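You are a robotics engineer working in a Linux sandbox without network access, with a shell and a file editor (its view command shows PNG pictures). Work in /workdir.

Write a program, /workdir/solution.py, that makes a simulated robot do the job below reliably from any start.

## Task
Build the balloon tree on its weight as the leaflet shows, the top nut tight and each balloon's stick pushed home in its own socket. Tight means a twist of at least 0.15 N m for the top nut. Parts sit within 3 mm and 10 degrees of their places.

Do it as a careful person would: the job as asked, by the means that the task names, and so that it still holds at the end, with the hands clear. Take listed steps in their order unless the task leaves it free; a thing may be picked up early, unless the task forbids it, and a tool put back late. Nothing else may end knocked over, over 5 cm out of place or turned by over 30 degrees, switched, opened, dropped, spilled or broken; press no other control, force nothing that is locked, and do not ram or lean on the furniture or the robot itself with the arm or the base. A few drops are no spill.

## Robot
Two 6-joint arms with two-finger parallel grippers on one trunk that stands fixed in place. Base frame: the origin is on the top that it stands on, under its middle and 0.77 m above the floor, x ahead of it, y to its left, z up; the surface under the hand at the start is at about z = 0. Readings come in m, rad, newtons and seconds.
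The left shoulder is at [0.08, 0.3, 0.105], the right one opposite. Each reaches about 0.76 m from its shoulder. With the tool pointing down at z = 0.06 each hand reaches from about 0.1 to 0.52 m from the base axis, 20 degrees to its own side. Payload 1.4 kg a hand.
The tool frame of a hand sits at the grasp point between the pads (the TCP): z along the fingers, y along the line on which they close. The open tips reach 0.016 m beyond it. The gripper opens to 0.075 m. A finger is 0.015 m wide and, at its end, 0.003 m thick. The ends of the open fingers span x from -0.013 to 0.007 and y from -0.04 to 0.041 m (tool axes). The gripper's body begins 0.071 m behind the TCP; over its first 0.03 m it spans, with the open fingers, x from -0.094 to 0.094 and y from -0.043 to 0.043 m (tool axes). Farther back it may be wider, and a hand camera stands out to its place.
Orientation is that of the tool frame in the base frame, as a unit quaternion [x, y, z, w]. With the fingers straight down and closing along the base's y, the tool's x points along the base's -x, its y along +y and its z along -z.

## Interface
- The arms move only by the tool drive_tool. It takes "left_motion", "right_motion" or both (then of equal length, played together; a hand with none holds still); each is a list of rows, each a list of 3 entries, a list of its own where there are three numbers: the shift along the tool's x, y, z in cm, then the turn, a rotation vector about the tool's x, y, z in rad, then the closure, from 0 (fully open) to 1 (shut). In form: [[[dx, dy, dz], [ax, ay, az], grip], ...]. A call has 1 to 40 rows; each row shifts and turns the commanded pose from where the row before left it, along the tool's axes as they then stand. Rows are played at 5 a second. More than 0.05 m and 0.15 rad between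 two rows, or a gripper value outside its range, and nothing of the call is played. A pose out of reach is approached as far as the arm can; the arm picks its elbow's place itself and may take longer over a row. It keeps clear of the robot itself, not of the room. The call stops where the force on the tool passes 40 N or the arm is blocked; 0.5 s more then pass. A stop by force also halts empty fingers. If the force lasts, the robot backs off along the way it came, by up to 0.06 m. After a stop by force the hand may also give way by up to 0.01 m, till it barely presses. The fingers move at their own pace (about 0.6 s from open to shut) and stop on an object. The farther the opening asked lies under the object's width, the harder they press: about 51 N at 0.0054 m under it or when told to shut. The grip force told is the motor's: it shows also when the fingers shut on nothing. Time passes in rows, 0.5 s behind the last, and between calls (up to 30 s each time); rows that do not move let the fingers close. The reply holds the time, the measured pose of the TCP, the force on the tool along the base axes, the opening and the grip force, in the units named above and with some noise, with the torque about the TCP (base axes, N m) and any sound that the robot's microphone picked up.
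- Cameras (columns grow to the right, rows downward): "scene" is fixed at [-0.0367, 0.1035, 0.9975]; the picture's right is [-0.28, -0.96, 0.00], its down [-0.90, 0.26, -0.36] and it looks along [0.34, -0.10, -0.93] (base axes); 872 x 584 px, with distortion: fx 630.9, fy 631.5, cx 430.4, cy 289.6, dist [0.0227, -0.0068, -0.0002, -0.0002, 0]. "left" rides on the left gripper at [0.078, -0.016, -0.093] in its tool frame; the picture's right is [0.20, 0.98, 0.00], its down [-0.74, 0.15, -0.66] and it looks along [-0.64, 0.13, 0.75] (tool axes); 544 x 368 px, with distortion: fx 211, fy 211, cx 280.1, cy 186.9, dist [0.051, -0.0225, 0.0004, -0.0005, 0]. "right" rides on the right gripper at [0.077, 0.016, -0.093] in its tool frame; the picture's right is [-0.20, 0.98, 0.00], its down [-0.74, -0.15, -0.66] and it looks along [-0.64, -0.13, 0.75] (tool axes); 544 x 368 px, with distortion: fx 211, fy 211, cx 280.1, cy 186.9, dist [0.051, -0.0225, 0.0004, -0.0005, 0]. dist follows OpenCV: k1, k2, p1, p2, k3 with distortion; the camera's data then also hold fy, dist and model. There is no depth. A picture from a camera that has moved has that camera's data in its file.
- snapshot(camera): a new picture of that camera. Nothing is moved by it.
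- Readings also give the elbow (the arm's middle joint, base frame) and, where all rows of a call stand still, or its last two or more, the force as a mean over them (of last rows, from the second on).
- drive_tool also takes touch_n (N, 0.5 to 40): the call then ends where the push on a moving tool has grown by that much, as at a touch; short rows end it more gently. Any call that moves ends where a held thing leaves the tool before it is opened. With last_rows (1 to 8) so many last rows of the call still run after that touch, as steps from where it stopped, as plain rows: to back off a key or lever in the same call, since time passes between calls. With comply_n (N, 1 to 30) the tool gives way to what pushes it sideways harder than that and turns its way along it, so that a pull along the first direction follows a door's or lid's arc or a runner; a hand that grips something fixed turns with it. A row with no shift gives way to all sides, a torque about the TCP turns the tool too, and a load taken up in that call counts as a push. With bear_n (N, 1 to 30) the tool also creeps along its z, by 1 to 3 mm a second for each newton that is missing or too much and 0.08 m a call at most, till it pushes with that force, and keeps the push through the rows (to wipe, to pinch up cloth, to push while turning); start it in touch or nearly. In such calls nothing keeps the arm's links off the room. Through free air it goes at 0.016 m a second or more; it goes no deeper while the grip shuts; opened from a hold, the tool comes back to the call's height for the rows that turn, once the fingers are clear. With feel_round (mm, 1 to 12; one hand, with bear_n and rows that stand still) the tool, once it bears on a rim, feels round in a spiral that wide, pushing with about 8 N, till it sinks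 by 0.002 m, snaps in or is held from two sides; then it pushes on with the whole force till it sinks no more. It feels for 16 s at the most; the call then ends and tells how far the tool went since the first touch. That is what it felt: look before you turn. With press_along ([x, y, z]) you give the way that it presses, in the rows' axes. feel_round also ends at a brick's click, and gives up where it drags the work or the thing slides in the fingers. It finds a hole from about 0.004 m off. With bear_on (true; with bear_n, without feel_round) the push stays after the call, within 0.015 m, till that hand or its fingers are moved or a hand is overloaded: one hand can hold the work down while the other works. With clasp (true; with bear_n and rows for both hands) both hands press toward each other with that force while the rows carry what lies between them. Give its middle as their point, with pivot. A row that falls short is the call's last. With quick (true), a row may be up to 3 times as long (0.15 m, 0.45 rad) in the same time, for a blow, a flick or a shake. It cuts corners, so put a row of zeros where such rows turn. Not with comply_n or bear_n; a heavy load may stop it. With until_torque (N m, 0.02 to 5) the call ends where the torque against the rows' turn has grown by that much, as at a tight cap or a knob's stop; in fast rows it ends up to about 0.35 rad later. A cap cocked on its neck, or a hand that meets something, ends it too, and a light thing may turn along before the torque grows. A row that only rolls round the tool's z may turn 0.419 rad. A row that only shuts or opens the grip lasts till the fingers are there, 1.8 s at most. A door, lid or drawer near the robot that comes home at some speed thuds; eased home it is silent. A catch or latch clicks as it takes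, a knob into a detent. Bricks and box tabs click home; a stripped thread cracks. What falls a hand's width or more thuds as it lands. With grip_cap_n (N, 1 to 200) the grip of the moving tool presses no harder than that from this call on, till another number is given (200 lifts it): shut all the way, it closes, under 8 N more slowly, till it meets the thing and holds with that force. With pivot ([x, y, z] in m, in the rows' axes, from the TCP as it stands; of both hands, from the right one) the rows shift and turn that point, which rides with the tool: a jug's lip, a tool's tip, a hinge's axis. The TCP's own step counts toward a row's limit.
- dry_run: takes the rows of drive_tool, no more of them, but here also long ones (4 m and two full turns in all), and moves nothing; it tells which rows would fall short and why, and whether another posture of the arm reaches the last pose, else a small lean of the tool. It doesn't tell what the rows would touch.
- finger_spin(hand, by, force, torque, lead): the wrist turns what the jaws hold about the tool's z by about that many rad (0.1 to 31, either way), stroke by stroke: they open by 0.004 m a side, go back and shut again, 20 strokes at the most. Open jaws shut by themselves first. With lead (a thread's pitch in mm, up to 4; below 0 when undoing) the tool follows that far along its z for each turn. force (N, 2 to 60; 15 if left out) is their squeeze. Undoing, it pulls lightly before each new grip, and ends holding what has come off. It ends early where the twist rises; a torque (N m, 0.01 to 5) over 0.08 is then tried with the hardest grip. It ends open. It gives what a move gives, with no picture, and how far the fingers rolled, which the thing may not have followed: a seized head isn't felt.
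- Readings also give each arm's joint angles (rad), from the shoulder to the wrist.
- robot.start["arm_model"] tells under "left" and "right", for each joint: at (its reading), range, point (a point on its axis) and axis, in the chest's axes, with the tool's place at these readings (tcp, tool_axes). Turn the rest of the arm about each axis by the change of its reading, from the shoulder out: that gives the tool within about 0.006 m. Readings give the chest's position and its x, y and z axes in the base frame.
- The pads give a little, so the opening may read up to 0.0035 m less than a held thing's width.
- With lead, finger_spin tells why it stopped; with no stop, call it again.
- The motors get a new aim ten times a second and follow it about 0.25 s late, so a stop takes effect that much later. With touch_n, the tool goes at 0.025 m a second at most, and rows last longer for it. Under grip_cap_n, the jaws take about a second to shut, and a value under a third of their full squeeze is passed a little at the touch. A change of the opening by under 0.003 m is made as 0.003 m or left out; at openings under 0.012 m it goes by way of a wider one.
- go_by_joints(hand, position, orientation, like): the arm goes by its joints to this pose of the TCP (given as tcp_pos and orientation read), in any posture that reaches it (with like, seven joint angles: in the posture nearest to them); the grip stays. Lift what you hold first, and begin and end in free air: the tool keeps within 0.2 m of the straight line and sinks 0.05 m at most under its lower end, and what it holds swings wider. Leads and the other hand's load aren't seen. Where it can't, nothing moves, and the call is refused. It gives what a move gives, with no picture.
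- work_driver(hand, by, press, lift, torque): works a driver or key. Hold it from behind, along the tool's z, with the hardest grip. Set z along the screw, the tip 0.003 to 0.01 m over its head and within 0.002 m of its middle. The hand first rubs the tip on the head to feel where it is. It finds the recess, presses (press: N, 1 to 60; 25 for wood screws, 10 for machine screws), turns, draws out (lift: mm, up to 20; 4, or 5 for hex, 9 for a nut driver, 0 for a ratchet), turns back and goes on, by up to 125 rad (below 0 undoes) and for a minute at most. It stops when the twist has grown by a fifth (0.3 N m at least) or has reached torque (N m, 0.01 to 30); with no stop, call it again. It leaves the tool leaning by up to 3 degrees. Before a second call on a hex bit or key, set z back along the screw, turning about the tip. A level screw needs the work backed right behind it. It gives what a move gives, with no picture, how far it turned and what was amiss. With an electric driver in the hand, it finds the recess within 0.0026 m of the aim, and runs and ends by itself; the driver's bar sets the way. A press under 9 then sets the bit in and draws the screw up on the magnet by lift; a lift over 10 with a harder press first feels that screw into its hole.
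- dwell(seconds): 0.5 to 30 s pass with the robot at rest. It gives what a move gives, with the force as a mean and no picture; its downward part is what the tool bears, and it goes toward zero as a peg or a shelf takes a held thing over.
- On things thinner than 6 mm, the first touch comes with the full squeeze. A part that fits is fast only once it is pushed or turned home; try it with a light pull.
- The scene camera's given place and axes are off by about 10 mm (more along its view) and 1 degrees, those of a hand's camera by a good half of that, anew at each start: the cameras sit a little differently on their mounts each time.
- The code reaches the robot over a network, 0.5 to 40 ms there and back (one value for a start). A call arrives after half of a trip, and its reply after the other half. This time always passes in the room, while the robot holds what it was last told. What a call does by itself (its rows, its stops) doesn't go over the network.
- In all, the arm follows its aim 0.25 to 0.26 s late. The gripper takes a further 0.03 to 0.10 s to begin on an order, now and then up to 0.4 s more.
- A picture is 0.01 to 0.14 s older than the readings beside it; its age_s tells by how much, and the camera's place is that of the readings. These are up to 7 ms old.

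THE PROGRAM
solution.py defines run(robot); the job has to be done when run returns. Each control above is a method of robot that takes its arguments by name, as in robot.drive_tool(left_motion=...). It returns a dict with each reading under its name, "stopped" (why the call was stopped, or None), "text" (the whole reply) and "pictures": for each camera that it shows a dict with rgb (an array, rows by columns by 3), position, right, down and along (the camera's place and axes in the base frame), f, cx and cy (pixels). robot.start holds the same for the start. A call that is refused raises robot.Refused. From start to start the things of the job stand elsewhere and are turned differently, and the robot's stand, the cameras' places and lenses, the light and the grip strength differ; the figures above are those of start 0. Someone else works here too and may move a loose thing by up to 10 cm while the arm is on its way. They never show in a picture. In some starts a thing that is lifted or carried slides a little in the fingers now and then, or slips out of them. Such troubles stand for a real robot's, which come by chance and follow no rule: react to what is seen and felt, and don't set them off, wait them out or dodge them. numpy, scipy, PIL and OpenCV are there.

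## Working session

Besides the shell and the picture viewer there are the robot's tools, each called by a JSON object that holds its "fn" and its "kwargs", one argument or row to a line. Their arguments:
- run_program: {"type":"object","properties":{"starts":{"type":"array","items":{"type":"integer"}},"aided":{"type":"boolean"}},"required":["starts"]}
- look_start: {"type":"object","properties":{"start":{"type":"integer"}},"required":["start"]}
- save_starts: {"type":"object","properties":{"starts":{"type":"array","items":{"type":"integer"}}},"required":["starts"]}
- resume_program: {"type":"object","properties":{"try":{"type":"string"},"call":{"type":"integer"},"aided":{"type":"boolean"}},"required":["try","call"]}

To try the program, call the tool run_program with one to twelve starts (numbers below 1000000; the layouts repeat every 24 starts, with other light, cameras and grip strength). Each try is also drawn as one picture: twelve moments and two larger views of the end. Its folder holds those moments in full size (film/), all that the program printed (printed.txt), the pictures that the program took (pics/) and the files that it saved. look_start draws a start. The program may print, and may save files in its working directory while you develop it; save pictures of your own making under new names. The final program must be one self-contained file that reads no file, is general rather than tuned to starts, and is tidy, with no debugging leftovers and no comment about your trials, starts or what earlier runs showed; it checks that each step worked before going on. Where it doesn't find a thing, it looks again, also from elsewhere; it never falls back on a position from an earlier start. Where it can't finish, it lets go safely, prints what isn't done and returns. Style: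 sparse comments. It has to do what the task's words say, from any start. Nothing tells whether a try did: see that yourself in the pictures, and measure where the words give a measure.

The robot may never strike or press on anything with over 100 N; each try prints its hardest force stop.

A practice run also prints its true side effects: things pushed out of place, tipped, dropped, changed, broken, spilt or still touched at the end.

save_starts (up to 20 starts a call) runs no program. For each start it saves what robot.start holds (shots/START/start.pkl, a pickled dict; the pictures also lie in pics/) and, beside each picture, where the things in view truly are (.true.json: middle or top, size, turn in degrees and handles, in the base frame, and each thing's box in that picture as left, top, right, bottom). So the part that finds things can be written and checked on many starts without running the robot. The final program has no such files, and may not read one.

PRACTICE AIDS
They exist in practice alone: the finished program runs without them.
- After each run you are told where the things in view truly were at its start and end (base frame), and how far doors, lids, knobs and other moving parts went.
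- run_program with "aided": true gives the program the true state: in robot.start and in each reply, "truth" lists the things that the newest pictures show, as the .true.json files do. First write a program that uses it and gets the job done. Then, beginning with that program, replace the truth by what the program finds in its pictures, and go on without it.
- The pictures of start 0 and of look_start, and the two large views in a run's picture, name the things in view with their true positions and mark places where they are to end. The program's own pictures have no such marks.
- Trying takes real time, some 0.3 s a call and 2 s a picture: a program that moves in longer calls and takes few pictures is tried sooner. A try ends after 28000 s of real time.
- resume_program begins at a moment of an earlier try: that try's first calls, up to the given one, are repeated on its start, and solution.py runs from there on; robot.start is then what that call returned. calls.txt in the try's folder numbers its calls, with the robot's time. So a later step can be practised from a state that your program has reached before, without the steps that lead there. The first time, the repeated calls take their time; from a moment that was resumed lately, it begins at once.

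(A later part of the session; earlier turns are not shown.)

```bash
cd /workdir && cat src/l_plan.py src/n_run.py
```

```text
# ---------------------------------------------------------------- deciding what to do next

NUT_GRIP = 0.145
EFFORTS = (False, 0, 14), (False, 0.001, 40), (True, 0, 14), (True, 0.002, 40)


def eases(options):
    return {grasp: ease for grasp, (ease, _) in options.items()}


def over_nut(hand, W, rolls, tilt=0.0):
    """Tool poses that hold the nut from above, rolled clockwise by these angles."""
    spot = apply(W, [[0, 0, NUT_GRIP]])
    outward = heading(spot - BASE * [1, -1 if hand == 'left' else 1, 1])
    return pose(rz(outward) @ ry(PI - tilt) @ rz(rolls), spot)


def footprint_room(Ws, bodies):
    edge = np.linspace(-1, 1, 9)
    P = np.vstack([brick(0.065 * xs, 0.07 * ys, (0.008, 0.03)) for xs, ys in ((edge, edge[::8]), (edge[::8], edge), (edge[2::4], edge[2::4]))])
    return clearance_of(apply(Ws, P), 0, bodies, False)


def tree_bodies(W, filled):
    return [(SHAPES['weight'], W)] + [(shape, W @ T) for shape, T in (place.body for place in filled)]


class Planner(Handler):

    def __init__(self, robot):
        super().__init__(robot)
        self.placed, self.crowding, self.proven = {}, {}, {}
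        self.any_spin, self.leeway, self.tries = EFFORTS[0]

    def open_places(self):
        """The places of the first step of the leaflet that isn't done."""
        rest = [place for place in PLACES if place not in self.placed]
        return [place for place in rest if place.step == rest[0].step]

    def site(self, place):
        """Where a place truly is."""
        if place.host in self.placed:
            return self.where(self.placed[place.host]) @ inv(place.host.T) @ place.T
        return self.weight.T @ place.T

    def put_options(self, hand, place, candidates, but=(), leeway=0.0, filled=()):
        room = self.room(hand, (OTHER[hand], *but), laden=False)
        room.bodies += [(SHAPES[other.kind], self.site(other)) for other in filled]
        poses = self.site(place) @ symmetries(place.kind, self.any_spin and place.kind in SUNK)
        leeway += self.leeway
        if place.kind in BALLOONS:
            others = [(t.shape, self.where(t)) for t in self.parts(BALLOONS) if t not in but and t.parent not in HANDS] + FIXTURES
            P = shape_beads(SHAPES[place.kind])[:, :3]
            poses = poses[np.all([clearance_of(apply(raised(poses, up), P), 0, others) > need - leeway
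                                  for up, need in ((0, 0.001), (place.depth + HOVER, 0.006))], 0)]
        return rated(room, poses, candidates, place.putting, leeway) if len(poses) and candidates else {}

    def passing(self, thing, giver, firsts, lasts, tries):
        """A handover from one of the giver's rated grasps to one of the other hand's: (first, second, pose), or None."""
        for first, second, Ts in islice(self.matches(thing, giver, firsts, lasts), tries):
            T = self.meeting(thing, giver, first, second, Ts)
            if T is not None:
                return first, second, T
        return None

    def passing_back(self, thing, giver, firsts, lasts, tries):
        """The first of two handovers that lead to another of the giver's own grasps."""
        between = {**{grasp: grasp.merit for grasp in grasps(thing.kind)}, **self.proven.get(thing.kind, {})}
        for first, second, Ts in islice(self.matches(thing, giver, firsts, between), 4 * tries):
            if self.passing(thing, OTHER[giver], {second: 0}, lasts, 2):
                T = self.meeting(thing, giver, first, second, Ts)
                if T is not None:
                    self.proven.setdefault(thing.kind, {})[second] = 1
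                    return first, second, T
        return None

    def way(self, place, thing, starts, hops, ends):
        """How to get to the place from one of each hand's rated grasps by so many handovers: (worth, hand, grasp, handover)."""
        if hops == 0:
            leeway = 0.003 if thing.parent else 0
            return [(starts[hand][grasp] + ease, hand, grasp, None) for hand in starts
                    for grasp, ease in eases(self.put_options(hand, place, list(starts[hand]), (thing,), leeway)).items()]
        if hops == 1:
            ends[place, thing] = {hand: eases(self.put_options(hand, place, grasps(thing.kind), (thing,))) for hand in HANDS}
        found = {}
        for hand in starts:
            lasts = ends[place, thing][OTHER[hand] if hops == 1 else hand]
            found[hand] = lasts and (self.passing if hops == 1 else self.passing_back)(thing, hand, starts[hand], lasts, self.tries)
        return [(starts[hand][plan[0]], hand, plan[0], plan[1:]) for hand, plan in found.items() if plan]

    def by_urgency(self, places):
        """The places in groups; those that their neighbours would close in come first."""
        if len(places) < 2 or places[0].kind not in BALLOONS:
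            return [places]
        key = tuple(places)
        if key not in self.crowding:
            loose = [thing for thing in self.parts({place.kind for place in places}) if thing.parent is not self.weight]
            self.crowding = {key: {place: sum(max(ease - grasp.merit, 0) for hand in HANDS for grasp, ease in eases(self.put_options(
                hand, place, grasps(place.kind), loose, filled=[other for other in places if other is not place])).items())
                for place in places}}
        room = self.crowding[key]
        return [[place] for place in sorted(places, key=room.get) if room[place] < 2.5] + [[place for place in places if room[place] >= 2.5]]

    def choose(self, places, things, efforts):
        """The next thing to move: (place, thing, hand, grasp, pose to take it at, handover), or None."""
        self.any_spin, self.leeway, self.tries = EFFORTS[0]
        groups = self.by_urgency(places)
        for self.any_spin, self.leeway, self.tries in efforts:
            options = {thing: {thing.parent: {self.holding(thing.parent): (0, None)}} if thing.parent else
                       {hand: self.take_options(hand, thing, self.leeway) for hand in HANDS} for thing in things}
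            starts = {thing: {hand: eases(own) for hand, own in options[thing].items() if own} for thing in things}
            for group in groups:
                ends = {}
                for hops in range(3):
                    plans = [(*plan, place, thing) for place in group for thing in things if thing.kind == place.kind and starts[thing]
                             for plan in self.way(place, thing, starts[thing], hops, ends)]
                    if plans:
                        _, hand, grasp, handover, place, thing = max(plans, key=lambda plan: plan[0])
                        return place, thing, hand, grasp, options[thing][hand][grasp][1], handover
        return None

    def in_the_way(self, places, things):
        """A loose part that keeps the hands from the things, and how to take it: (part, hand, grasp, pose), or None."""
        middles = np.array([apply(self.where(thing), thing.shape.middle) for thing in things])
        near = sorted((t for t in self.parts() if t.parent is None and t not in things),
                      key=lambda t: norm(apply(t.T, t.shape.middle) - middles).min())[:5]
        for self.ignored in [[t] for t in near] + [near[:n] for n in range(2, len(near) + 1)]:
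            helps, parts, self.ignored = self.choose(places, things, EFFORTS[1:2]), self.ignored, []
            found = helps and self.any_take(parts[::-1], 0.001)
            if found:
                return found
        return None

    def any_take(self, parts, leeway):
        """The first of the parts that a hand can take, and how, or None."""
        for part in parts:
            options = [(ease - abs(grasp.G[2, 2]), hand, grasp, T) for hand in HANDS
                       for grasp, (ease, T) in self.take_options(hand, part, leeway).items()]
            if options:
                return part, *max(options, key=lambda option: option[0])[1:]
        return None

    def putting_ease(self, place, filled, pairs, W):
        """How well a hand gets to the place, by one of these ways, if the weight stands at W."""
        gone = self.parts({other.kind for other in PLACES if other.step <= place.step})
        bodies, found = tree_bodies(W, filled) + self.bodies((*HANDS, *self.tree(), *gone)), [0, 0]
        for width in {grasp.width for grasp, _ in pairs}:
            group = [pair for pair in pairs if pair[0].width == width]
            stages = place.putting(W @ np.array([T for _, T in group]), np.array([grasp.G for grasp, _ in group]), group[0][0])
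            for hand in HANDS:
                found += list(ease_of(Room(hand, self.world, bodies, WIDE), stages))
        return np.mean(sorted(found)[-2:])

    def taking_ease(self, thing, W):
        """How well a hand gets to a loose part when its turn comes, if the weight stands at W."""
        step = max(place.step for place in PLACES if place.kind == thing.kind)
        tree = tree_bodies(W, [place for place in PLACES if place.step < step + (thing.kind in BALLOONS)])
        self.ignored = self.tree() + self.parts()
        options = [ease for hand in HANDS for ease in eases(self.take_options(hand, thing, 0.001, tree)).values()]
        self.ignored = []
        return min(len(options), 8) / 8

    def best_stand(self):
        """Where the weight should stand so that the arms reach all places, and all loose parts."""
        W = self.weight.T
        grid = brick(np.arange(0.18, 0.33, 0.02), np.arange(-0.1, 0.11, 0.02), np.arange(24) * PI / 12)
        around = self.bodies((*HANDS, *self.tree()))
        Ws = pose(rz(grid[:, 2]), grid * [1, 1, 0])
        Ws = np.concatenate([[W], Ws[footprint_room(Ws, around + FIXTURES) > 0.012]])
        rooms = {hand: Room(hand, self.world, [], WIDE) for hand in HANDS}
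        nut = np.max([rooms[hand].solve(over_nut(hand, Ws, np.array([-1.5, 0, 1.5])))[1].min(1) for hand in HANDS], 0)
        turn = np.abs(wrap(heading(Ws[:, :3, 0]) - heading(W[:3, 0])))
        worth = 4 * np.minimum(nut - 0.06, 0) - 0.06 * turn - 0.2 * norm(Ws[:, :3, 3] - W[:3, 3])
        near = [t for t in self.parts() if t.parent is None and t.T[2, 2] < 0.95 and abs(t.T[1, 3]) < 0.25]
        rough, cases = worth.copy(), []
        for thing in near:
            rough -= 4 * np.maximum(0.2 - norm(Ws[:, :2, 3] - thing.T[:2, 3]), 0)
        for k, place in enumerate(PLACES[::-1]):
            earlier = [other for other in PLACES if other.step < place.step]
            mates = [other for other in PLACES if other.step == place.step and other is not place]
            variants = ((earlier + mates, 0), (earlier, 0.5))[:1 + (place.step > 6)]
            cases.append([(place, filled, place.access(filled), toll) for filled, toll in variants])
            alive, gain = np.argsort(-rough)[:max(900 >> k // 2, 120)], -1
            for _, _, pairs, toll in filter(lambda case: case[2], cases[-1]):
                tools = np.array([[raised(T, up) @ grasp.G for up in (0, place.depth + HOVER)] for grasp, T in pairs])
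                margins = np.hstack([room.solve(Ws[alive, None, None] @ tools)[1].min(2) for room in rooms.values()])
                gain = np.maximum(gain, np.clip(np.sort(margins, 1)[:, -4:].mean(1) - 0.1, -0.2, 0.2) * (1 - toll) - 0.05 * toll)
            rough[np.setdiff1d(np.arange(len(Ws)), alive)] = -99
            rough[alive] += gain + 3 * np.minimum(gain - 0.05, 0)
        best = []
        for k in [0, *np.argsort(-rough)[:120]]:
            room = footprint_room(np.array([blend(W, Ws[k], s) for s in np.linspace(0, 1, 12)]), around)
            fresh = all(differ('weight', Ws[k], Ws[other], 0.025, 0.3) for _, other, _ in best)
            if len(best) < 12 and fresh and room.min() > min(room[0] - 0.002, 0.008):
                each = [max(self.putting_ease(*case[:3], Ws[k]) * (1 - case[3]) for case in variants) for variants in cases]
                takes = sum(0.5 * np.sqrt(self.taking_ease(thing, Ws[k])) for thing in near)
                best.append((worth[k] + min(each) + np.mean(each) + takes + 0.05 * (k == 0), k, each))
        self.debug = best, Ws, nut
        return Ws[max(best)[1]]


def run(robot):
    job = Builder(robot)
    try:
        job.survey()
    except (Setback, robot.Refused) as trouble:
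        print('Setback:', trouble)
    else:
        job.build()
    job.stand_down()
    print('Not done: %s.' % ', '.join(job.undone()) if job.undone() else 'The balloon tree is built.')
```

```bash
cd /workdir && cat src/m_build.py
```

```text
# ---------------------------------------------------------------- building the tree

SEATED_ON = np.diag(np.square([0.0005, 0.0005, 0.002, 0.02, 0.02, 0.05]))
STROKE = 1.7
PATIENCE = 50


class Builder(Planner):

    def __init__(self, robot):
        super().__init__(robot)
        self.stood = self.tight = self.done = False
        self.handovers = 0

    def stand_weight(self):
        """Drag the weight by its rod to where the tree can be built."""
        weight, goal = self.weight, self.best_stand()
        parts = [(thing.shape, thing.T) for thing in self.tree() if thing is not weight]
        free = [g for g in grasps('weight') for B in [tool_beads('left', g.opening)]
                if clearance_of(apply(g.G, B[:, :3]), B[:, 3], parts) > 0.003]
        for _ in range(5):
            W, options = weight.T, []
            if not free or not differ('weight', W, goal, 0.008, 0.07):
                break
            for share in (1, 0.8, 0.6, 0.45, 0.3):
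                way = [blend(W, goal, s) for s in np.linspace(0, share, 6)]

                def dragging(T, G, grasp):
                    return taking(T, G, grasp)[:3] + [(at @ G, grasp.opening, 0.008) for at in way[1:]] + [
                        (backed(way[-1] @ G, 0.03), grasp.opening, 0.008)]

                options = [(ease - 3 * grasp.spot[2, 3], hand, grasp) for hand in HANDS for grasp, ease in eases(rated(
                    self.room(hand, (OTHER[hand], weight)), W[None], free, dragging)).items()]
                if options:
                    break
            if not options:
                break
            _, hand, grasp = max(options, key=lambda option: option[0])
            self.make_room(hand, [at @ grasp.G for at in way])
            self.take(hand, weight, grasp, W)
            try:
                self.glide(hand, way[-1] @ inv(weight.T), 0.004, force=4 * EZ, about=weight.T)
            finally:
                self.release(hand, grasp.opening)
                T = pose(rz(heading(weight.T[:3, 0])), apply(weight.T, grasp.spot[:3, 3]) * [1, 1, 0])
                self.world.reset(weight, None, T, np.diag(np.square([0.005, 0.005, 0, 0, 0, 0.06])))
            self.retreat(hand)
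            self.look([hand, 'scene'])
        self.stood = True

    def offset(self, thing, place, S, aside=np.zeros(3)):
        """How far the thing's lower end lies beside its way in, and how far above its seat."""
        D = inv(self.site(place) @ S) @ self.where(thing)
        bottom = thing.shape.corners[:, 2].min()
        return norm((apply(D, [0, 0, bottom]) - aside)[:2]), D[2, 3]

    def measure(self, hand, place, S):
        """See the held thing over its place from two sides; gives the cameras that go on watching."""
        thing, other, room = self.held(hand), OTHER[hand], self.room(hand)
        seat, grasp = self.site(place) @ S, self.holding(hand)
        keep_off = [(thing.shape, seat)] + [body for tool, _, _ in place.putting(seat, grasp.G, grasp) for body in arm_bodies(
            room.stand @ links(hand, room.solve(tool)[0]), grasp.opening)]
        point = apply(raised(seat, place.depth + HOVER / 2), [0, 0, thing.shape.corners[:, 2].min()])
        shots = []
        for _ in range(2):
            if self.observe(other, point, [shot.C[:3, 3] for shot in shots], keep_off, axis=seat[:3, 2]):
                shots.append(self.snap(other))
        self.world.loosen(self.weight, NUDGED)
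        self.check_load(hand, [hand], shots)
        return HANDS if shots else [hand]

    def line_up(self, hand, place, S, cameras):
        """Bring the thing to just over its place."""
        thing = self.held(hand)
        tip = [0, 0, thing.shape.corners[:, 2].min()]
        for attempt, up in enumerate((0.004, 0.003, 0.003)):
            goal = raised(self.site(place) @ S, place.depth + up)
            if attempt == 0:
                self.glide(hand, goal @ inv(thing.T), 0.004)
            self.servo(hand, goal @ inv(thing.T), apply(thing.T, tip), goal[:3, 2], 0.0007, 0.016, 5)
            if thing in self.look(cameras, [thing]):
                raise Setback('the %s is not in the fingers as it was' % thing.kind)
            if self.offset(thing, place, S)[0] < 0.0007:
                break

    def feel_in(self, hand, place, S, mouth):
        """Enter a mouth in short steps. Where they meet its rim, the thing is lifted off and aimed anew, in a widening spiral."""
        thing, seat = self.held(hand), self.site(place) @ S
        tip, aside, misses, rise, before = apply(thing.T, [0, 0, thing.shape.corners[:, 2].min()]), np.zeros(3), 0, 0, 0
        for _ in range(22):
            beside, height = self.offset(thing, place, S, aside)
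            if beside > 0.005 or height < max(mouth - 0.006, place.rest + 0.0012):
                return beside < 0.005
            stalled = rise < 0 and before - 0.001 < height < mouth + 0.002
            misses += stalled and beside < 0.0009
            aside = rz(2.4 * misses) @ EX * 0.0005 * np.sqrt(max(misses - 1, 0))
            if stalled and (beside > 0.0009 or misses % 3 == 0):
                rise = 0.002
            else:
                rise = -0.003 if beside < 0.0009 or height < mouth + 0.0005 else 0
            self.servo(hand, seat @ pose(None, aside + EZ * (height + rise)) @ inv(thing.T), tip, seat[:3, 2], 0, 0.016, 1, 1)
            before = height
        return False

    def sink(self, hand, place, S, up, jiggles):
        """Lower the thing along its way to so far above its seat, jiggling it if it catches."""
        thing, seat = self.held(hand), self.site(place) @ S
        self.glide(hand, raised(seat, up - 0.001) @ inv(thing.T), 0.002 if up > place.depth - 0.02 else 0.005)
        for reach in (0.001, 0.0016, 0.0022)[:jiggles]:
            height = self.offset(thing, place, S)[1]
            if height < up + 0.003:
                break
            a = np.arange(1, 21) * PI / 5
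            shifts = np.c_[np.cos(a), np.sin(a), 0 * a] * (reach * np.minimum(np.minimum(a, a[-1] - a) / 1.5, 1))[:, None]
            path = raised(seat, height - 0.006) @ pose(rz(30 * reach * np.sin(0.75 * a)), shifts) @ inv(thing.T)
            self.follow(hand, self.room(hand).solve(path)[0])
            self.glide(hand, raised(seat, max(up - 0.001, height - 0.012)) @ inv(thing.T), 0.002)
        return self.offset(thing, place, S)[1] < up + 0.003

    def slide_home(self, hand, place, S, cameras):
        thing = self.held(hand)
        mouths = (place.depth, place.depth - (ROD_TOP - SHOULDER))[:1 + (thing.kind == 'sleeve')]
        if not all(self.feel_in(hand, place, S, mouth) for mouth in mouths):
            return False
        for up in sorted({max(place.depth - down, place.rest) for down in (0.018, 1)}, reverse=True):
            if not self.sink(hand, place, S, up, 3 if thing.kind in ON_ROD else 1):
                return False
        if place is not TOP_NUT:
            seat = self.site(place) @ S
            self.glide(hand, raised(seat, -0.002) @ inv(thing.T), force=-4 * seat[:3, 2])
            self.play(hand, [self.arms[hand].q])
        self.world.loosen(self.weight, NUDGED)
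        self.check_load(hand, cameras)
        beside, height = self.offset(thing, place, S)
        return beside < 0.003 and -0.004 < height - place.rest < (0.0025 if thing.kind in BALLOONS else 0.0022)

    def put(self, hand, place):
        thing, grasp = self.held(hand), self.holding(hand)
        T = self.put_options(hand, place, [grasp], leeway=0.003)[grasp][1]
        S, tools = inv(self.site(place)) @ T, [stage[0] for stage in place.putting(T, grasp.G, grasp)]
        self.make_room(hand, tools)
        self.reach(hand, tools[2])
        for _ in range(3):
            cameras = self.measure(hand, place, S)
            grasp = self.holding(hand)
            if not self.put_options(hand, place, [grasp], leeway=0.005):
                raise Setback('the %s has slid in the fingers' % thing.kind)
            seated = False
            try:
                self.line_up(hand, place, S, cameras)
                seated = self.slide_home(hand, place, S, cameras)
            finally:
                if not seated:
                    self.glide(hand, raised(self.site(place) @ S, place.depth + HOVER) @ inv(thing.T), 0.004)
                    self.world.loosen(self.weight, 4 * NUDGED)
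            if seated:
                break
        else:
            raise Setback('the %s does not go in' % place.name)
        seat = inv(self.weight.T) @ raised(self.site(place) @ (S if thing.kind in SUNK else np.eye(4)), place.rest)
        self.release(hand, grasp.width + 0.008)
        self.world.reset(thing, self.weight, seat, SEATED_ON)
        self.placed[place] = thing
        self.retreat(hand, 0.03)
        self.world.loosen(self.weight, NUDGED)
        self.look(cameras, [thing])

    def turn_nut(self, hand, tilt, roll, **options):
        """Roll the hand about the nut; gives the twist that the wrist reads at the end."""
        here = over_nut(hand, self.weight.T, np.zeros(1), tilt)[0]
        start = heading(here[:3, :3].T @ self.tool(hand)[:3, 0])
        rolls = np.linspace(start, roll, int(abs(roll - start) / 0.12) + 2)[1:]
        reading = self.follow(hand, self.room(hand).solve(over_nut(hand, self.weight.T, rolls, tilt))[0], **options)
        if reading['stopped']:
            raise Setback('the %s hand was held up at the nut' % hand)
        return reading[hand + '_wrist_torque'][2]

    def tighten(self, hand, idle):
        """Wind the arm up against the nut; true if the nut bears the twist."""
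        arm = self.arms[hand]
        self.set_gap(hand, 0, grip_cap_n=40)
        step, borne = np.linalg.solve(jacobian(hand, self.posture(hand)), [0, 0, 0, 0, 0, -0.02]), []
        for _ in range(16):
            borne.append(self.play(hand, [arm.aim + step])[hand + '_wrist_torque'][2] - idle)
            if len(borne) > 1 and min(borne[-2:]) > 0.24:
                break
        self.play(hand, [arm.q])
        return min(borne[-2:]) > 0.24

    def screw_nut(self):
        nut, W, rolls = self.placed[TOP_NUT], self.weight.T, np.linspace(-STROKE, STROKE + 0.3, 9)
        rooms = {hand: self.room(hand, (OTHER[hand], nut), 0.04) for hand in HANDS}
        for tilt, hand in ((tilt, hand) for tilt in np.arange(0, 0.16, 0.02) for hand in HANDS):
            q, margin = rooms[hand].solve(over_nut(hand, W, rolls, tilt))
            if margin.min() > 0.02 and rooms[hand].clearance(q).min() > 0:
                sweep = [body for at in q for body in arm_bodies(rooms[hand].stand @ links(hand, at), 0.04)]
                braces = self.brace_poses(OTHER[hand], self.where(nut)[:3, 3], sweep)
                if len(braces):
                    break
        else:
            raise Setback('the nut cannot be turned here')
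        other = OTHER[hand]
        self.travel(hand, PARK)
        try:
            self.brace(other, braces[0], 12)
            self.set_free_gap(hand, 0.04)
            self.reach(hand, shifted(over_nut(hand, W, np.zeros(1), tilt + 0.2)[0], 0.035 * EZ))
            self.look([hand])
            self.glide(hand, over_nut(hand, self.weight.T, np.zeros(1), tilt)[0], 0.004)
            self.tight = self.run_nut(hand, tilt)
        finally:
            self.set_gap(hand, 0.04, grip_cap_n=200)
            self.lean(other, np.zeros(3))
        self.turn_nut(hand, tilt, 0)
        self.glide(hand, shifted(over_nut(hand, self.weight.T, np.zeros(1), tilt + 0.2)[0], 0.035 * EZ))
        self.glide(other, shifted(self.tool(other), 0.012 * EZ))
        self.retreat(other, 0.03)
        for thing in self.parts(SOCKETS):
            self.world.loosen(thing, np.diag(np.square([0, 0, 0, 0, 0, 0.06])))
        self.world.loosen(nut, SEATED_ON)
        self.look(HANDS)
        self.tight &= self.offset(nut, TOP_NUT, np.eye(4))[1] < 0.003
        if not self.tight:
            raise Setback('the nut is not tight')

    def run_nut(self, hand, tilt):
        """Screw the nut down stroke by stroke, with a grip that slips before the thread is overloaded."""
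        nut, idle = self.placed[TOP_NUT], [0.1]
        for _ in range(20):
            self.turn_nut(hand, tilt, -STROKE)
            self.servo(hand, over_nut(hand, self.weight.T, np.array([-STROKE]), tilt)[0], within=0.001, tries=2)
            if abs(self.set_gap(hand, 0, grip_cap_n=20) - 0.025) > 0.003:
                raise Setback('the fingers did not shut on the nut')
            for roll in np.linspace(-STROKE, STROKE, 2 if nut.T[2, 3] > TOP_NUT.T[2, 3] + 0.003 else 5)[1:]:
                twist_read = self.turn_nut(hand, tilt, roll)
                if twist_read < np.median(idle) + 0.08:
                    idle.append(twist_read)
                elif self.tighten(hand, np.median(idle)):
                    nut.T = pose(nut.T[:3, :3], TOP_NUT.T[:3, 3])
                    return True
                else:
                    break
            self.set_gap(hand, 0.04)
            nut.T = shifted(nut.T, -min(0.0006, nut.T[2, 3] - TOP_NUT.T[2, 3]) * EZ)
        return False

    def inspect(self, place):
        """Look closely at a part of the tree; if it isn't in its place, it counts as missing."""
        thing, shots = self.placed[place], []
        for _ in range(2):
            shots += self.close_up(apply(self.where(thing), heart_of(thing.kind)), shots)
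        self.world.loosen(self.weight, NUDGED)
        self.world.loosen(thing, np.diag(np.square([0.001, 0.001, 0.003, 0.04, 0.04, 0.3])))
        if thing in self.heed(self.study(shots, [thing])):
            del self.placed[place]
            self.lose(thing)
            raise Setback('the %s is not in its place' % place.name)
        thing.sure = True

    def look_over(self):
        shots = []
        for hand in HANDS:
            if self.observe(hand, apply(self.weight.T, [0, 0, 0.13]), [shot.C[:3, 3] for shot in shots]):
                shots.append(self.snap(hand))
            self.travel(hand, PARK)
        self.heed(self.study(shots + [self.snap('scene')], []))
        self.done = all(thing.sure for thing in self.placed.values())

    def set_aside(self, wanted, part, hand, grasp, T):
        if not part.sure:
            return self.examine(part)
        self.fetch(hand, part, grasp, T)
        self.set_down(hand, [(WEIGHT_ROOM, pose(None, thing.T[:3, 3] * [1, 1, 0])) for thing in [self.weight, *wanted]])

    def advance(self):
        """Do the next thing that the leaflet asks for."""
        held = [thing for thing in self.parts() if thing.parent in HANDS]
        if not held:
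            self.handovers = 0
            self.look(['scene'])
            for slab in (self.block, self.board):
                if not slab.sure:
                    self.locate(slab)
            for place, thing in self.placed.items():
                if not thing.sure:
                    return self.inspect(place)
        if not self.stood and not held:
            return self.stand_weight()
        if TOP_NUT in self.placed and not self.tight:
            return self.screw_nut()
        places = self.open_places()
        if not places:
            return self.look_over()
        things = held or [thing for thing in self.parts({place.kind for place in places}) if thing.parent is None]
        if not things:
            raise Setback('the %s cannot be found' % places[0].name)
        unsure = [thing for thing in things if not thing.sure and not held]
        if unsure:
            return self.examine(unsure[0])
        plan = self.handovers < 5 and self.choose(places, things, EFFORTS[:2])
        obstacle = not plan and not held and self.in_the_way(places, things)
        if obstacle:
            return self.set_aside(things, *obstacle)
        plan = plan or self.handovers < 5 and self.choose(places, things, EFFORTS[2:])
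        awkward = not plan and not held and self.any_take(things, 0.002)
        if awkward:
            return self.set_aside(things, *awkward)
        if not plan:
            things[0].sure = False
            raise Setback('no way was found to bring the %s in' % ' or the '.join(place.name for place in places))
        place, thing, hand, grasp, T, handover = plan
        if not held:
            self.fetch(hand, thing, grasp, T)
        elif handover:
            self.handovers += 1
            self.hand_over(hand, *handover)
        else:
            self.put(hand, place)

    def recover(self):
        """After a setback: unload the arms, and find out how things stand."""
        for hand in HANDS:
            self.relax(hand)
            if self.held(hand) and self.arms[hand].gap < 0.002:
                self.lose(self.held(hand))
        if self.locate(self.weight):
            self.stood = False
        for hand in HANDS:
            if self.held(hand) and not self.held(hand).sure:
                self.set_down(hand)
        if self.missing() and not any(map(self.held, HANDS)):
            self.take_stock()

    def build(self):
        troubled, patience, placed = False, PATIENCE, 0
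        while not self.done and patience > 0:
            try:
                if troubled:
                    self.recover()
                troubled, patience = False, patience - 1
                self.advance()
            except (Setback, self.robot.Refused) as trouble:
                print('Setback:', trouble)
                troubled, patience = True, patience - 3
            if len(self.placed) > placed:
                patience, placed = PATIENCE, len(self.placed)

    def stand_down(self):
        """Lay down what is held, and take the hands away."""
        for hand in HANDS:
            try:
                if self.held(hand):
                    self.set_down(hand)
                self.travel(hand, PARK)
            except (Setback, self.robot.Refused) as trouble:
                print('Setback:', trouble)

    def undone(self):
        return [place.name for place in PLACES if place not in self.placed] + ['tightening of the nut'] * (not self.tight)
```

```bash
cd /workdir && cat src/f_find.py | head -215; cat ed.py; cat x.py
```

```text
# ---------------------------------------------------------------- finding things

RNG = np.random.default_rng(0)
BODY_PAINT = {'purple': 'purple', 'teal': 'teal', 'pink': 'pink', 'star': 'gold', 'bow': 'red', 'nut': 'rose',
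              'hub4': 'white', 'hub2': 'white', 'sleeve': 'gold'}
NEEDED = {'purple': 2, 'teal': 2, 'pink': 2, 'star': 1, 'bow': 1, 'nut': 1, 'hub4': 1, 'hub2': 1, 'sleeve': 2}
RESTING = {'sleeve': (0, 90), 'nut': (0, 90), 'bow': (0, 39, 129, 180), 'hub2': (0, 90, 180), 'hub4': (0, 180)}
SUNK = {'bow': 0, **dict.fromkeys(BALLOONS, 0.018)}
LOOSE, SEATED = np.repeat([0.006, 0.24], 3), np.array([0.006, 0.006, 0.001, 0.03, 0.03, 0.24])
EVIDENCE = np.concatenate([PAINT_TABLE + 0.4 * np.clip(1 - PAINT_TABLE - GROUND, 0, 1), [1 - GROUND]])


def heart_of(kind):
    return np.array([0, 0, BELLY.get(kind, {'bow': 0.011, 'hub4': 0.011, 'hub2': 0.011}.get(kind, 0))])


def floor_height(P, supports):
    height = np.zeros(P.shape[:-1])
    for shape, T in supports:
        top = shape.solids[0][3].max(0)
        inside = (np.abs((P - T[:3, 3]) @ T[:3, :2]) < top[:2] - 0.002).all(-1)
        height = np.maximum(height, inside * top[2])
    return height


def colour_score(shape, Ts, shots, supports=None):
    """How well the colours in the shots agree with the shape standing at each of the poses."""
    P = apply(Ts, shape.probes[:, :3])
    N = shape.probes[:, 3:6] @ np.swapaxes(Ts[:, :3, :3], 1, 2)
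    paint = shape.probes[:, 6].astype(int)
    total, count = 0, 0
    for shot in shots:
        codes = shot.look_up(P)
        facing = np.sum(N * (shot.C[:3, 3] - Ts[:, None, :3, 3]), -1) >= 0
        seen = (codes >= 0) * np.where(facing, 1, 0.5)
        total = total + EVIDENCE[np.where(facing, paint, -1), codes] * seen
        count = count + seen
    score = ((total + 0.3) / (count + 1)).mean(1)
    if supports is not None:
        above = (P[..., 2] - floor_height(P, supports)).min(1)
        score -= np.minimum(10 * np.maximum(-above, 0), 0.3) + np.minimum(4 * np.maximum(above - 0.008, 0), 0.15)
    return score


def differ(kind, A, B, shift=0.008, turn=0.35):
    """Whether two poses of a thing are really different, given its symmetry."""
    D, fold = inv(A) @ B, SHAPES[kind].fold
    if kind == 'sleeve' and D[2, 2] < 0:
        D = D @ pose(rx(PI))
    spin = abs(wrap(heading(swing(D[:3, 2], EZ) @ D[:3, 0]), 2 * PI / fold)) if fold else 0
    return norm(apply(D, heart_of(kind)) - heart_of(kind)) > shift or max(angle(D[:3, 2], EZ), spin) > turn


def best_distinct(kind, Ts, score, n, **apart):
    chosen = []
    for i in np.argsort(-score)[:25 * n]:
        if len(chosen) < n and all(differ(kind, Ts[j], Ts[i], **apart) for j in chosen):
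            chosen.append(i)
    return Ts[chosen], score[chosen]


def climb(kind, seeds, shots, steps, supports=None, chains=8, rounds=9):
    """Improve the best of the seed poses by random steps (shifts and turns along the base's axes)."""
    shape, heart = SHAPES[kind], heart_of(kind)
    Ts, score = best_distinct(kind, seeds, colour_score(shape, seeds, shots, supports), chains, turn=0.5)
    for k in range(rounds):
        x = RNG.normal(size=(len(Ts) * 24, 6)) * steps * 0.8 ** k * (RNG.random((len(Ts) * 24, 6)) < 0.6)
        old = np.repeat(Ts, 24, 0)
        R = Rotation.from_rotvec(x[:, 3:]).as_matrix() @ old[:, :3, :3]
        trial = pose(R, old[:, :3, 3] + (old[:, :3, :3] - R) @ heart + x[:, :3])
        tried = colour_score(shape, trial, shots, supports).reshape(-1, 24)
        better = tried.max(1) > score
        Ts[better] = trial[np.arange(len(Ts)) * 24 + tried.argmax(1)][better]
        score = np.maximum(score, tried.max(1))
    return best_distinct(kind, Ts, score, chains)


def find_standing(kind, shots, xs, ys, yaws):
    """The pose of something that stands flat on the table."""
    grid = brick(xs, ys, yaws)
    seeds = pose(rz(grid[:, 2]), grid * [1, 1, 0])
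    Ts, score = climb(kind, seeds, shots, [0.015, 0.015, 0, 0, 0, 0.15], chains=3, rounds=10)
    return Ts[0], score[0]


def doubt(kind, T, sigma):
    """Covariance of a pose in its own axes, from spreads along the base's axes about the thing's heart."""
    A = adjoint(pose(T[:3, :3].T, heart_of(kind)))
    return A @ np.diag(np.square(sigma)) @ A.T


def settle(kind, T, shots, others, sigma):
    """Fit one pose to the edges; gives the pose and how well the edges agree."""
    shape, prior = SHAPES[kind], doubt(kind, T, sigma)
    x, rounds = np.zeros(6), 7
    for turn in range(rounds):
        if turn % 3 == 0:
            edges = [e for e in (Edges(shot, shape, T, shot.bodies + others) for shot in shots) if e.count > 5]
        H, b, A = np.zeros((6, 6)), np.zeros(6), adjoint(T)
        for e in edges:
            e.place(T)
            e.search(1.8 + 0.0045 * e.scale * max(0, 1 - turn / 5) ** 2)
            H6, b6 = e.equations(4e-4)
            H, b = H + A.T @ H6 @ A, b + A.T @ b6
        dx = np.linalg.solve(np.eye(6) + prior @ H, prior) @ (b + H @ x) - x
        x, T = x + dx, T @ twist(dx)
    return T, agreement(edges)


def agreement(edges):
    return sum(e.agreement() * e.count for e in edges) / (sum(e.count for e in edges) + 20)


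def clearest(shots, point, n):
    """The shots that show a place best, from different sides."""
    near = point + 0.012 * np.vstack([np.zeros(3), np.eye(3), -np.eye(3)])
    worth = {s: np.mean(s.look_up(near) >= 0) * s.f[0] / max(norm(s.C[:3, 3] - point), 0.1) for s in shots}
    chosen = []
    while len(chosen) < n and worth and max(worth.values()) > 0:
        chosen.append(max(worth, key=worth.get))
        del worth[chosen[-1]]
        for s in worth:
            worth[s] *= min(1, 0.6 + angle(s.C[:3, 3] - point, chosen[-1].C[:3, 3] - point))
    return chosen


def attitudes(kind):
    yaws = np.arange(24) * PI / 12
    if kind in BALLOONS:
        lying = [rx(pitch) @ rz(roll) for pitch in (1.2, 1.55, 1.85) for roll in (-0.7, -0.3, 0, 0.3, 0.7)]
        return np.concatenate([rz(yaws[:12])] + [rz(yaws) @ R for R in lying])
    spins = np.arange(3) * 2 * PI / 3 / SHAPES[kind].fold if SHAPES[kind].fold else [0]
    return np.concatenate([rz(yaws) @ rx(tilt) @ rz(spin) for tilt in np.linspace(0, PI, 7) for spin in spins])


def at_rest(kind, point, supports):
    """The poses in which a part stays on the top under the point, or stands in a hole of it."""
    turns, floor, found = rz(np.arange(24) * PI / 12), floor_height(point, supports), []
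    for tilt in RESTING.get(kind, ()):
        R = np.concatenate([turns @ rx(np.radians(tilt)) @ rz(spin) for spin in ((0, PI / 4) if kind == 'bow' else (0,))])
        p = point - R @ heart_of(kind)
        p[:, 2] = floor - (R @ SHAPES[kind].corners.T)[:, 2].min(1)
        found += list(pose(R, p))
    if kind in SUNK and floor > 0:
        found += list(pose(turns[:12], [point[0], point[1], floor - SUNK[kind]]))
    return np.array(found)


def fit_at(kind, point, shots, others, supports, extra=()):
    """Poses that a thing of this kind might have near the point, best first: (worth, pose, spreads)."""
    views = clearest(shots, point, 6)
    if not views:
        return []
    R = attitudes(kind)
    seeds = np.concatenate([pose(R, point - R @ heart_of(kind)), np.reshape(extra, (-1, 4, 4))])
    step = 0.008 if kind in BALLOONS else 0.005
    tries = [(climb(kind, seeds, views, [step] * 3 + [0.25] * 3, supports), LOOSE, 0)]
    resting = at_rest(kind, point, supports)
    if len(resting):
        tries.append((climb(kind, resting, views, [step, step, 0, 0, 0, 0.25]), SEATED, 0.13))
    found = []
    for (Ts, score), sigma, bonus in tries:
        for T in Ts[score > max(score[0] - 0.1, 0.45)][:4]:
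            T, agree = settle(kind, T, views[:5], others, sigma)
            colour = colour_score(SHAPES[kind], T[None], views, None if bonus else supports)[0]
            if agree > 0.17:
                found.append((agree + colour + bonus, T, sigma))
    return sorted(found, key=lambda f: -f[0])


class Ballot:
    """Where in a region the shots agree on a colour."""

    def __init__(self, shots, low, high, cell=0.007):
        axes = [np.arange(a, b, cell) for a, b in zip(low, high)] + [np.array([0.012, 0.028, 0.045, 0.1])]
        self.P, self.shots, self.cell = np.stack(np.meshgrid(*axes, indexing='ij'), -1), shots, cell
        self.pixels = []
        for shot in shots:
            uv, _, inside = shot.project(self.P.reshape(-1, 3))
            self.pixels.append((np.flatnonzero(inside), (uv[inside] + 0.5).astype(np.int32) @ [1, shot.size[0]]))

    def peaks(self, kind, n):
        total, count = np.zeros((2, self.P.size // 3))
        for shot, (i, pixel) in zip(self.shots, self.pixels):
            codes = shot.codes.ravel()[pixel]
            total[i] += PAINT[BODY_PAINT[kind]][codes] * (codes >= 0)
            count[i] += codes >= 0
        blur = (0.012 if kind in BALLOONS else 0.005) / self.cell
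        votes = ndimage.gaussian_filter((total / (count + 1)).reshape(self.P.shape[:3]), (blur, blur, 0))
        wide = int(9 * blur) + 7
        votes -= np.maximum(ndimage.grey_opening(votes, (wide, 1, 1)), ndimage.grey_opening(votes, (1, wide, 1)))
        if kind not in BALLOONS:
            votes[..., -1] = 0
        out = []
        while len(out) < n and votes.max() > 0.15:
            out.append(self.P[np.unravel_index(votes.argmax(), votes.shape)])
            votes[norm((self.P - out[-1])[..., :2]) < (0.05 if kind in BALLOONS else 0.022)] = 0
        return out


def find_parts(wanted, shots, known, supports, low=(0.05, -0.58), high=(0.62, 0.75)):
    """Look for parts that aren't among the known bodies; gives (kind, worth, pose, spreads) for each."""
    ballot, known, found = Ballot(shots, low, high), list(known), []
    for shot in shots:
        shot.blank([body for body in known if not any(body[1] is T for _, T in supports)], afresh=True)
    for kind, n in wanted.items():
        options = []
        for point in ballot.peaks(kind, n + 8):
            options += fit_at(kind, point, shots, known, supports)[:1]
            sure = [T for worth, T, _ in options if worth > 1.25]
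            if sum(all(differ(kind, A, B, 0.02, 9) for B in sure[:k]) for k, A in enumerate(sure)) >= n:
                break
        for worth, T, sigma in sorted(options, key=lambda f: -f[0]):
def sub(f,a,b):
    s=open('/workdir/src/'+f.replace('.py','')+'.py').read(); assert s.count(a)==1,(f,a,s.count(a)); open('/workdir/src/'+f.replace('.py','')+'.py','w').write(s.replace(a,b))
def between(f,a,b,new):
    s=open('/workdir/src/'+f.replace('.py','')+'.py').read(); assert s.count(a)==1,(f,a,s.count(a)); i=s.index(a); j=s.index(b,i+1) if b else len(s); open('/workdir/src/'+f.replace('.py','')+'.py','w').write(s[:i]+new+s[j:])
"""Dev harness: logging wrappers, checkpoints, resume."""
import dev,pickle,os,sys,glob,traceback,resource; from sol import *
import sol
from off import KIND,draw
T0=time.time()
U=np.array([1e3,1e3,1e3,57.3,57.3,57.3])
TROUBLE=[0,5]; WALL=[4800]; LOG=[None]; DEPTH=[0]; PICS=[True]
def say(*a):
    s='  '*DEPTH[0]+' '.join(str(x) for x in a)
    if LOG[0]: LOG[0].write(s+'\n'); LOG[0].flush()
    else: print(s)
dev.print=say
def now(job):
    r=job.robot
    return '#%d t%.0f'%(r.n,next((l[2]['t'] for l in r.log[::-1] if 't' in l[2]),0)) if r is not None and hasattr(r,'log') else ''
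def save(job,tag=None):
    r=job.robot
    if r.log and 't' not in r.log[-1][2]: job.call('dwell',seconds=.5)
    job.robot=None; tag=tag or 'ck%04d'%r.n
    job.rng=RNG.bit_generator.state; pickle.dump((r.n,job),open(tag+'.pkl','wb')); job.robot=r
    if r.log: open('ck.txt','a').write('%s %d %.3f %s\n'%(tag,r.n,r.log[-1][2]['t'],key(r.log[-1][2])))
def key(r): return ','.join('%.3f'%x for h in HANDS for x in r[h+'_tcp_pos'])
def offline(run,tag):
    if isinstance(tag,int): tag='ck%04d'%tag
    return pickle.load(open('/workdir/runs/%s/%s.pkl'%(run,tag),'rb'))[1]
def resumed(robot):
    S=os.getcwd().split('_')[-1]; best=None; k=np.array(key(robot.start).split(','),float)
    for f in sorted(glob.glob('/workdir/runs/*_%s/ck.txt'%S)):
        for l in open(f):
            tag,n,t,kk=l.split(); d=abs(float(t)-robot.start['t'])/100+np.abs(np.array(kk.split(','),float)-k).max()
            if best is None or d<=best[0]: best=d,os.path.dirname(f)+'/'+tag+'.pkl'
    n,job=pickle.load(open(best[1],'rb')); job.robot=dev.Rec(robot,n); RNG.bit_generator.state=job.rng; say('resumed',best); return job
def desc(g):
    z=(inv(g.spot)@g.G)[:3,2]; return '%s/a%d/z%.0f'%(g.name,np.degrees(np.arctan2(z[0],-z[2])),g.spot[2,3]*1e3)
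def short(a):
    if isinstance(a,Thing): return a.kind
    if isinstance(a,Place): return '<%s>'%a.name
    if isinstance(a,Grasp): return desc(a)
    if isinstance(a,np.ndarray): return str((a[:3,3]*1e3).round().astype(int)) if a.shape==(4,4) else str(a.round(3)) if a.size<7 else '..'
    if isinstance(a,(list,tuple)): return '('+' '.join(map(short,a[:7]))+')'
    if isinstance(a,float): return '%.4g'%a
    if isinstance(a,(Shape,Shot)): return '.'
    return str(a)
def true(job,*kinds): return ' | '.join('%s %s y%s t%s'%(KIND[t['name']],[round(c*1e3) for c in t['centre']],t.get('yaw'),t.get('tilt')) for t in job.robot.truth or [] if KIND.get(t['name']) in kinds)
def wrap_method(name,enter=True,after=None):
    cls=next(c for c in Builder.__mro__ if name in vars(c)); f=vars(cls)[name]
    def g(s,*a,**k):
        t0=time.process_time(); head='%s %s'%(name,' '.join(map(short,a)))
        if enter: say(head,now(s))
        DEPTH[0]+=1
        try: r=f(s,*a,**k)
        except Setback as e:
            if not getattr(e,'told',0): e.told=1; say('!! %s (in %s) %s'%(e,name,now(s)))
            raise
        finally: DEPTH[0]-=1
        if after: say(('  -> ' if enter else head+' -> ')+after(s,r,*a),'' if enter else now(s),'cpu%.0f'%(time.process_time()-t0) if time.process_time()-t0>3 else '')
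        return r
    setattr(cls,name,g)
def arm(s,h): a=s.arms[h]; return 'gap%.1f F%s'%(a.gap*1e3,a.force.round().astype(int))
def rel(s,h,place,S): return 'rel%s %s'%((untwist(inv(s.site(place)@S)@s.where(s.held(h)))*U).round(1),arm(s,h))
for n in 'survey stand_weight take hand_over set_down screw_nut recover take_stock tour examine inspect look_over stand_down brace'.split(): wrap_method(n)
wrap_method('put',True,lambda s,r,h,p:'off %s TRUE %s'%((untwist(inv(s.site(p))@s.where(s.placed[p]))*U).round(1),true(s,p.kind,'weight')))
wrap_method('best_stand',False,lambda s,r:'%s yaw %d from %s yaw %d, %s'%(short(r),np.degrees(heading(r[:3,0])),short(s.weight.T),np.degrees(heading(s.weight.T[:3,0])),np.round(max(s.debug[0])[2][::-1],2)))
wrap_method('choose',False,lambda s,r,*a:short(r)+' spin'*s.any_spin+' effort'*(s.tries>20))
wrap_method('locate',False,lambda s,r,b:'%s %s'%(r,short(b.T)))
wrap_method('gather',False,lambda s,r,*a:' '.join('%s%s/t%d'%(t.kind,short(t.T),np.degrees(angle(t.T[:3,2],EZ))) for t in r)+' missing %s'%s.missing())
wrap_method('line_up',False,lambda s,r,h,p,S,c:rel(s,h,p,S))
wrap_method('sink',False,lambda s,r,h,p,S,up,j:'%s %s'%(r,rel(s,h,p,S)))
_fi=Builder.feel_in
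def feel_in(s,h,p,S,mouth):
    tr=[]; _o=s.offset
    def off(t,p,S,*a):
        D=inv(s.site(p)@S)@s.where(t); b=apply(D,[0,0,t.shape.corners[:,2].min()]); tr.append('%.1f,%.1f,%.1f'%(b[0]*1e3,b[1]*1e3,(D[2,3]-mouth)*1e3)); return _o(t,p,S,*a)
    s.offset=off
    try: r=_fi(s,h,p,S,mouth)
    finally: del s.offset
    say('feel_in',r,' '.join(tr),arm(s,h),now(s)); return r
Builder.feel_in=feel_in
wrap_method('slide_home',False,lambda s,r,h,p,S,c:'%s %s'%(r,rel(s,h,p,S)))
_do=Handler.draw_out
def draw_out(s,h,foot,depth):
    n=s.robot.n; T=s.tool(h); r=_do(s,h,foot,depth); say('draw_out',r,'steps',s.robot.n-n,((apply(s.tool(h),foot)-apply(T,foot))*1e3).round(1),arm(s,h),now(s)); return r
Handler.draw_out=draw_out
_sf=Rig.set_free_gap
def set_free_gap(s,h,gap):
    n=s.robot.n; T=s.tool(h)
    try: _sf(s,h,gap)
    except Setback as e: say('!! %s (in set_free_gap) %s'%(e,now(s))); e.told=1; raise
    if s.robot.n>n+1: say('backed off',h,((s.tool(h)-T)[:3,3]*1e3).round(),now(s))
Rig.set_free_gap=set_free_gap
_rx=Rig.relax
def relax(s,h):
    q={k:a.q for k,a in s.arms.items()}; _rx(s,h); d=[np.abs(a.q-q[k]).max() for k,a in s.arms.items()]
    if max(d)>.012: say('relax moved',h,np.round(d,3),now(s))
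Rig.relax=relax
_ft=Handler.fetch
def fetch(s,h,t,g,T):
    _ft(s,h,t,g,T); say('fetched block %d/%.2f board %d/%.2f'%(s.block.seen,s.block.agreement,s.board.seen,s.board.agreement))
Handler.fetch=fetch
wrap_method('grip',False,lambda s,r,h,t,*a:arm(s,h))
wrap_method('tighten',False,lambda s,r,h,idle:'%s Mz %s'%(r,[l[2][h+'_wrist_torque'][2] for l in s.robot.log[-12:]]))
wrap_method('turn_nut',False,lambda s,r,*a:'%.2f'%r)
_cl=Handler.check_load
def check_load(s,h,*a):
    t=s.held(h); T=t.T
    try: _cl(s,h,*a)
    finally: say('load',t.kind,'moved',(untwist(t.T@inv(T))*U).round(1),arm(s,h))
Handler.check_load=check_load
_study=Watcher.study
def study(s,shots,things):
    if s.robot is None: return _study(s,shots,things)
    lost=_study(s,shots,things); shown=list(dict.fromkeys([*things,*s.tree(),*lost]))
    if shots and shots[0].camera!='scene' or lost:
        say('look #%d %s:'%(s.robot.n,'+'.join(x.camera[0] for x in shots)),' '.join('%s %d/%.2f%s'%(t.kind,t.seen,t.agreement,'!'*(t in lost)) for t in shown if t.seen and (t in things or t in lost or t is s.weight or t.agreement<.15 and t.seen>40)))
    for x in shots if PICS[0] and len(shots)<5 else []:
        if x.camera=='scene' and not lost: continue
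        es=[]; B=s.bodies(HANDS)+[(t.shape,s.where(t)) for t in s.world.things if t.parent in HANDS]
        for t in shown:
            T=s.where(t); e=Edges(x,t.shape,T,x.bodies+[b for b in B if norm(b[1]-T).max()>1e-9])
            if e.count>2: e.place(T); e.search(np.full(e.count,1.5)); es.append(e)
        cv2.imwrite('look_%s.jpg'%x.n,draw(x,es,2 if x.camera!='scene' else 1.25))
    return lost
Watcher.study=study
_snap=Rig.snap
def snap(s,c):
    x=_snap(s,c); x.n='%d%s'%(s.robot.n,c[0])
    pickle.dump((x.n,c,x.stance,x.f,x.centre,x.k,x.gain,cv2.imencode('.png',x.rgb,[cv2.IMWRITE_PNG_COMPRESSION,1])[1]),open('raw_%s.pkl'%x.n,'wb')); return x
def raw(run,n):
    n,c,st,f,ce,k,gain,png=pickle.load(open('/workdir/runs/%s/raw_%s.pkl'%(run,n),'rb'))
    x=Shot(c,dict(rgb=cv2.imdecode(png,1),f=f[0],fy=f[1],cx=ce[0],cy=ce[1],dist=k,along=EZ,right=EX,position=0*EZ),st); x.gain,x.n=gain,n; return x
_play=Rig.play
def play(s,h,aims,**o):
    a=s.arms[h]; q0,a0,w0,n0=a.q,a.aim,a.way,s.robot.n; r=_play(s,h,aims,**o)
    pickle.dump(dict(n=s.robot.n,n0=n0,h=h,q0=q0,a0=a0,w0=w0,aims=np.array(aims),q=a.q,F=a.force,M=r[h+'_wrist_torque'],gap=a.gap,t=r['t'],by=[f.name for f in traceback.extract_stack(limit=9) if 'sol.py' in f.filename][::-1],truth=r.get('truth') if len(aims)>999 else None),open('moves.pkl','ab')); return r
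Rig.play=play
def moves(run):
    f=open('/workdir/runs/%s/moves.pkl'%run,'rb'); out=[]
    while True:
        try: out.append(pickle.load(f))
        except EOFError: return out
Rig.snap=snap
_adv=Builder.advance
def advance(s):
    save(s); say('== ck',now(s),'cpu %.0f wall %.0f'%(time.process_time(),time.time()-T0))
    if time.time()-T0>WALL[0]: raise RuntimeError('out of wall time')
    return _adv(s)
Builder.advance=advance
_rec=Builder.recover
def recover(s):
    TROUBLE[0]+=1
    if TROUBLE[0]>TROUBLE[1]: raise RuntimeError('too many setbacks')
    s.in_trouble=True; save(s); s.in_trouble=False; say('== ck (trouble)',now(s)); return _rec(s)
Builder.recover=recover
def shot_of(run,n,cam):
    import json; f='/workdir/runs/%s/pics/%03d_%s'%(run,n,cam); p=json.load(open(f+'.json')); p['rgb']=cv2.imread(f+'.png')[...,::-1]; return p
def full(robot,steps=None):
    LOG[0]=open('log.txt','w'); job=None
    try:
        if robot.start['t']>0: job=resumed(robot)
        else: job=Builder(dev.Rec(robot)); job.survey()
        if steps: steps(job)
        else:
            if getattr(job,'in_trouble',False): job.recover()
            job.build(); job.stand_down()
        print('undone',job.undone(),now(job),'cpu %.0f'%time.process_time(),'rss %d'%(resource.getrusage(0).ru_maxrss/1024))
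    except Exception:
        print(''.join(traceback.format_exc().splitlines(True)[-3:])); say(traceback.format_exc())
        if job: save(job,'crash')
```

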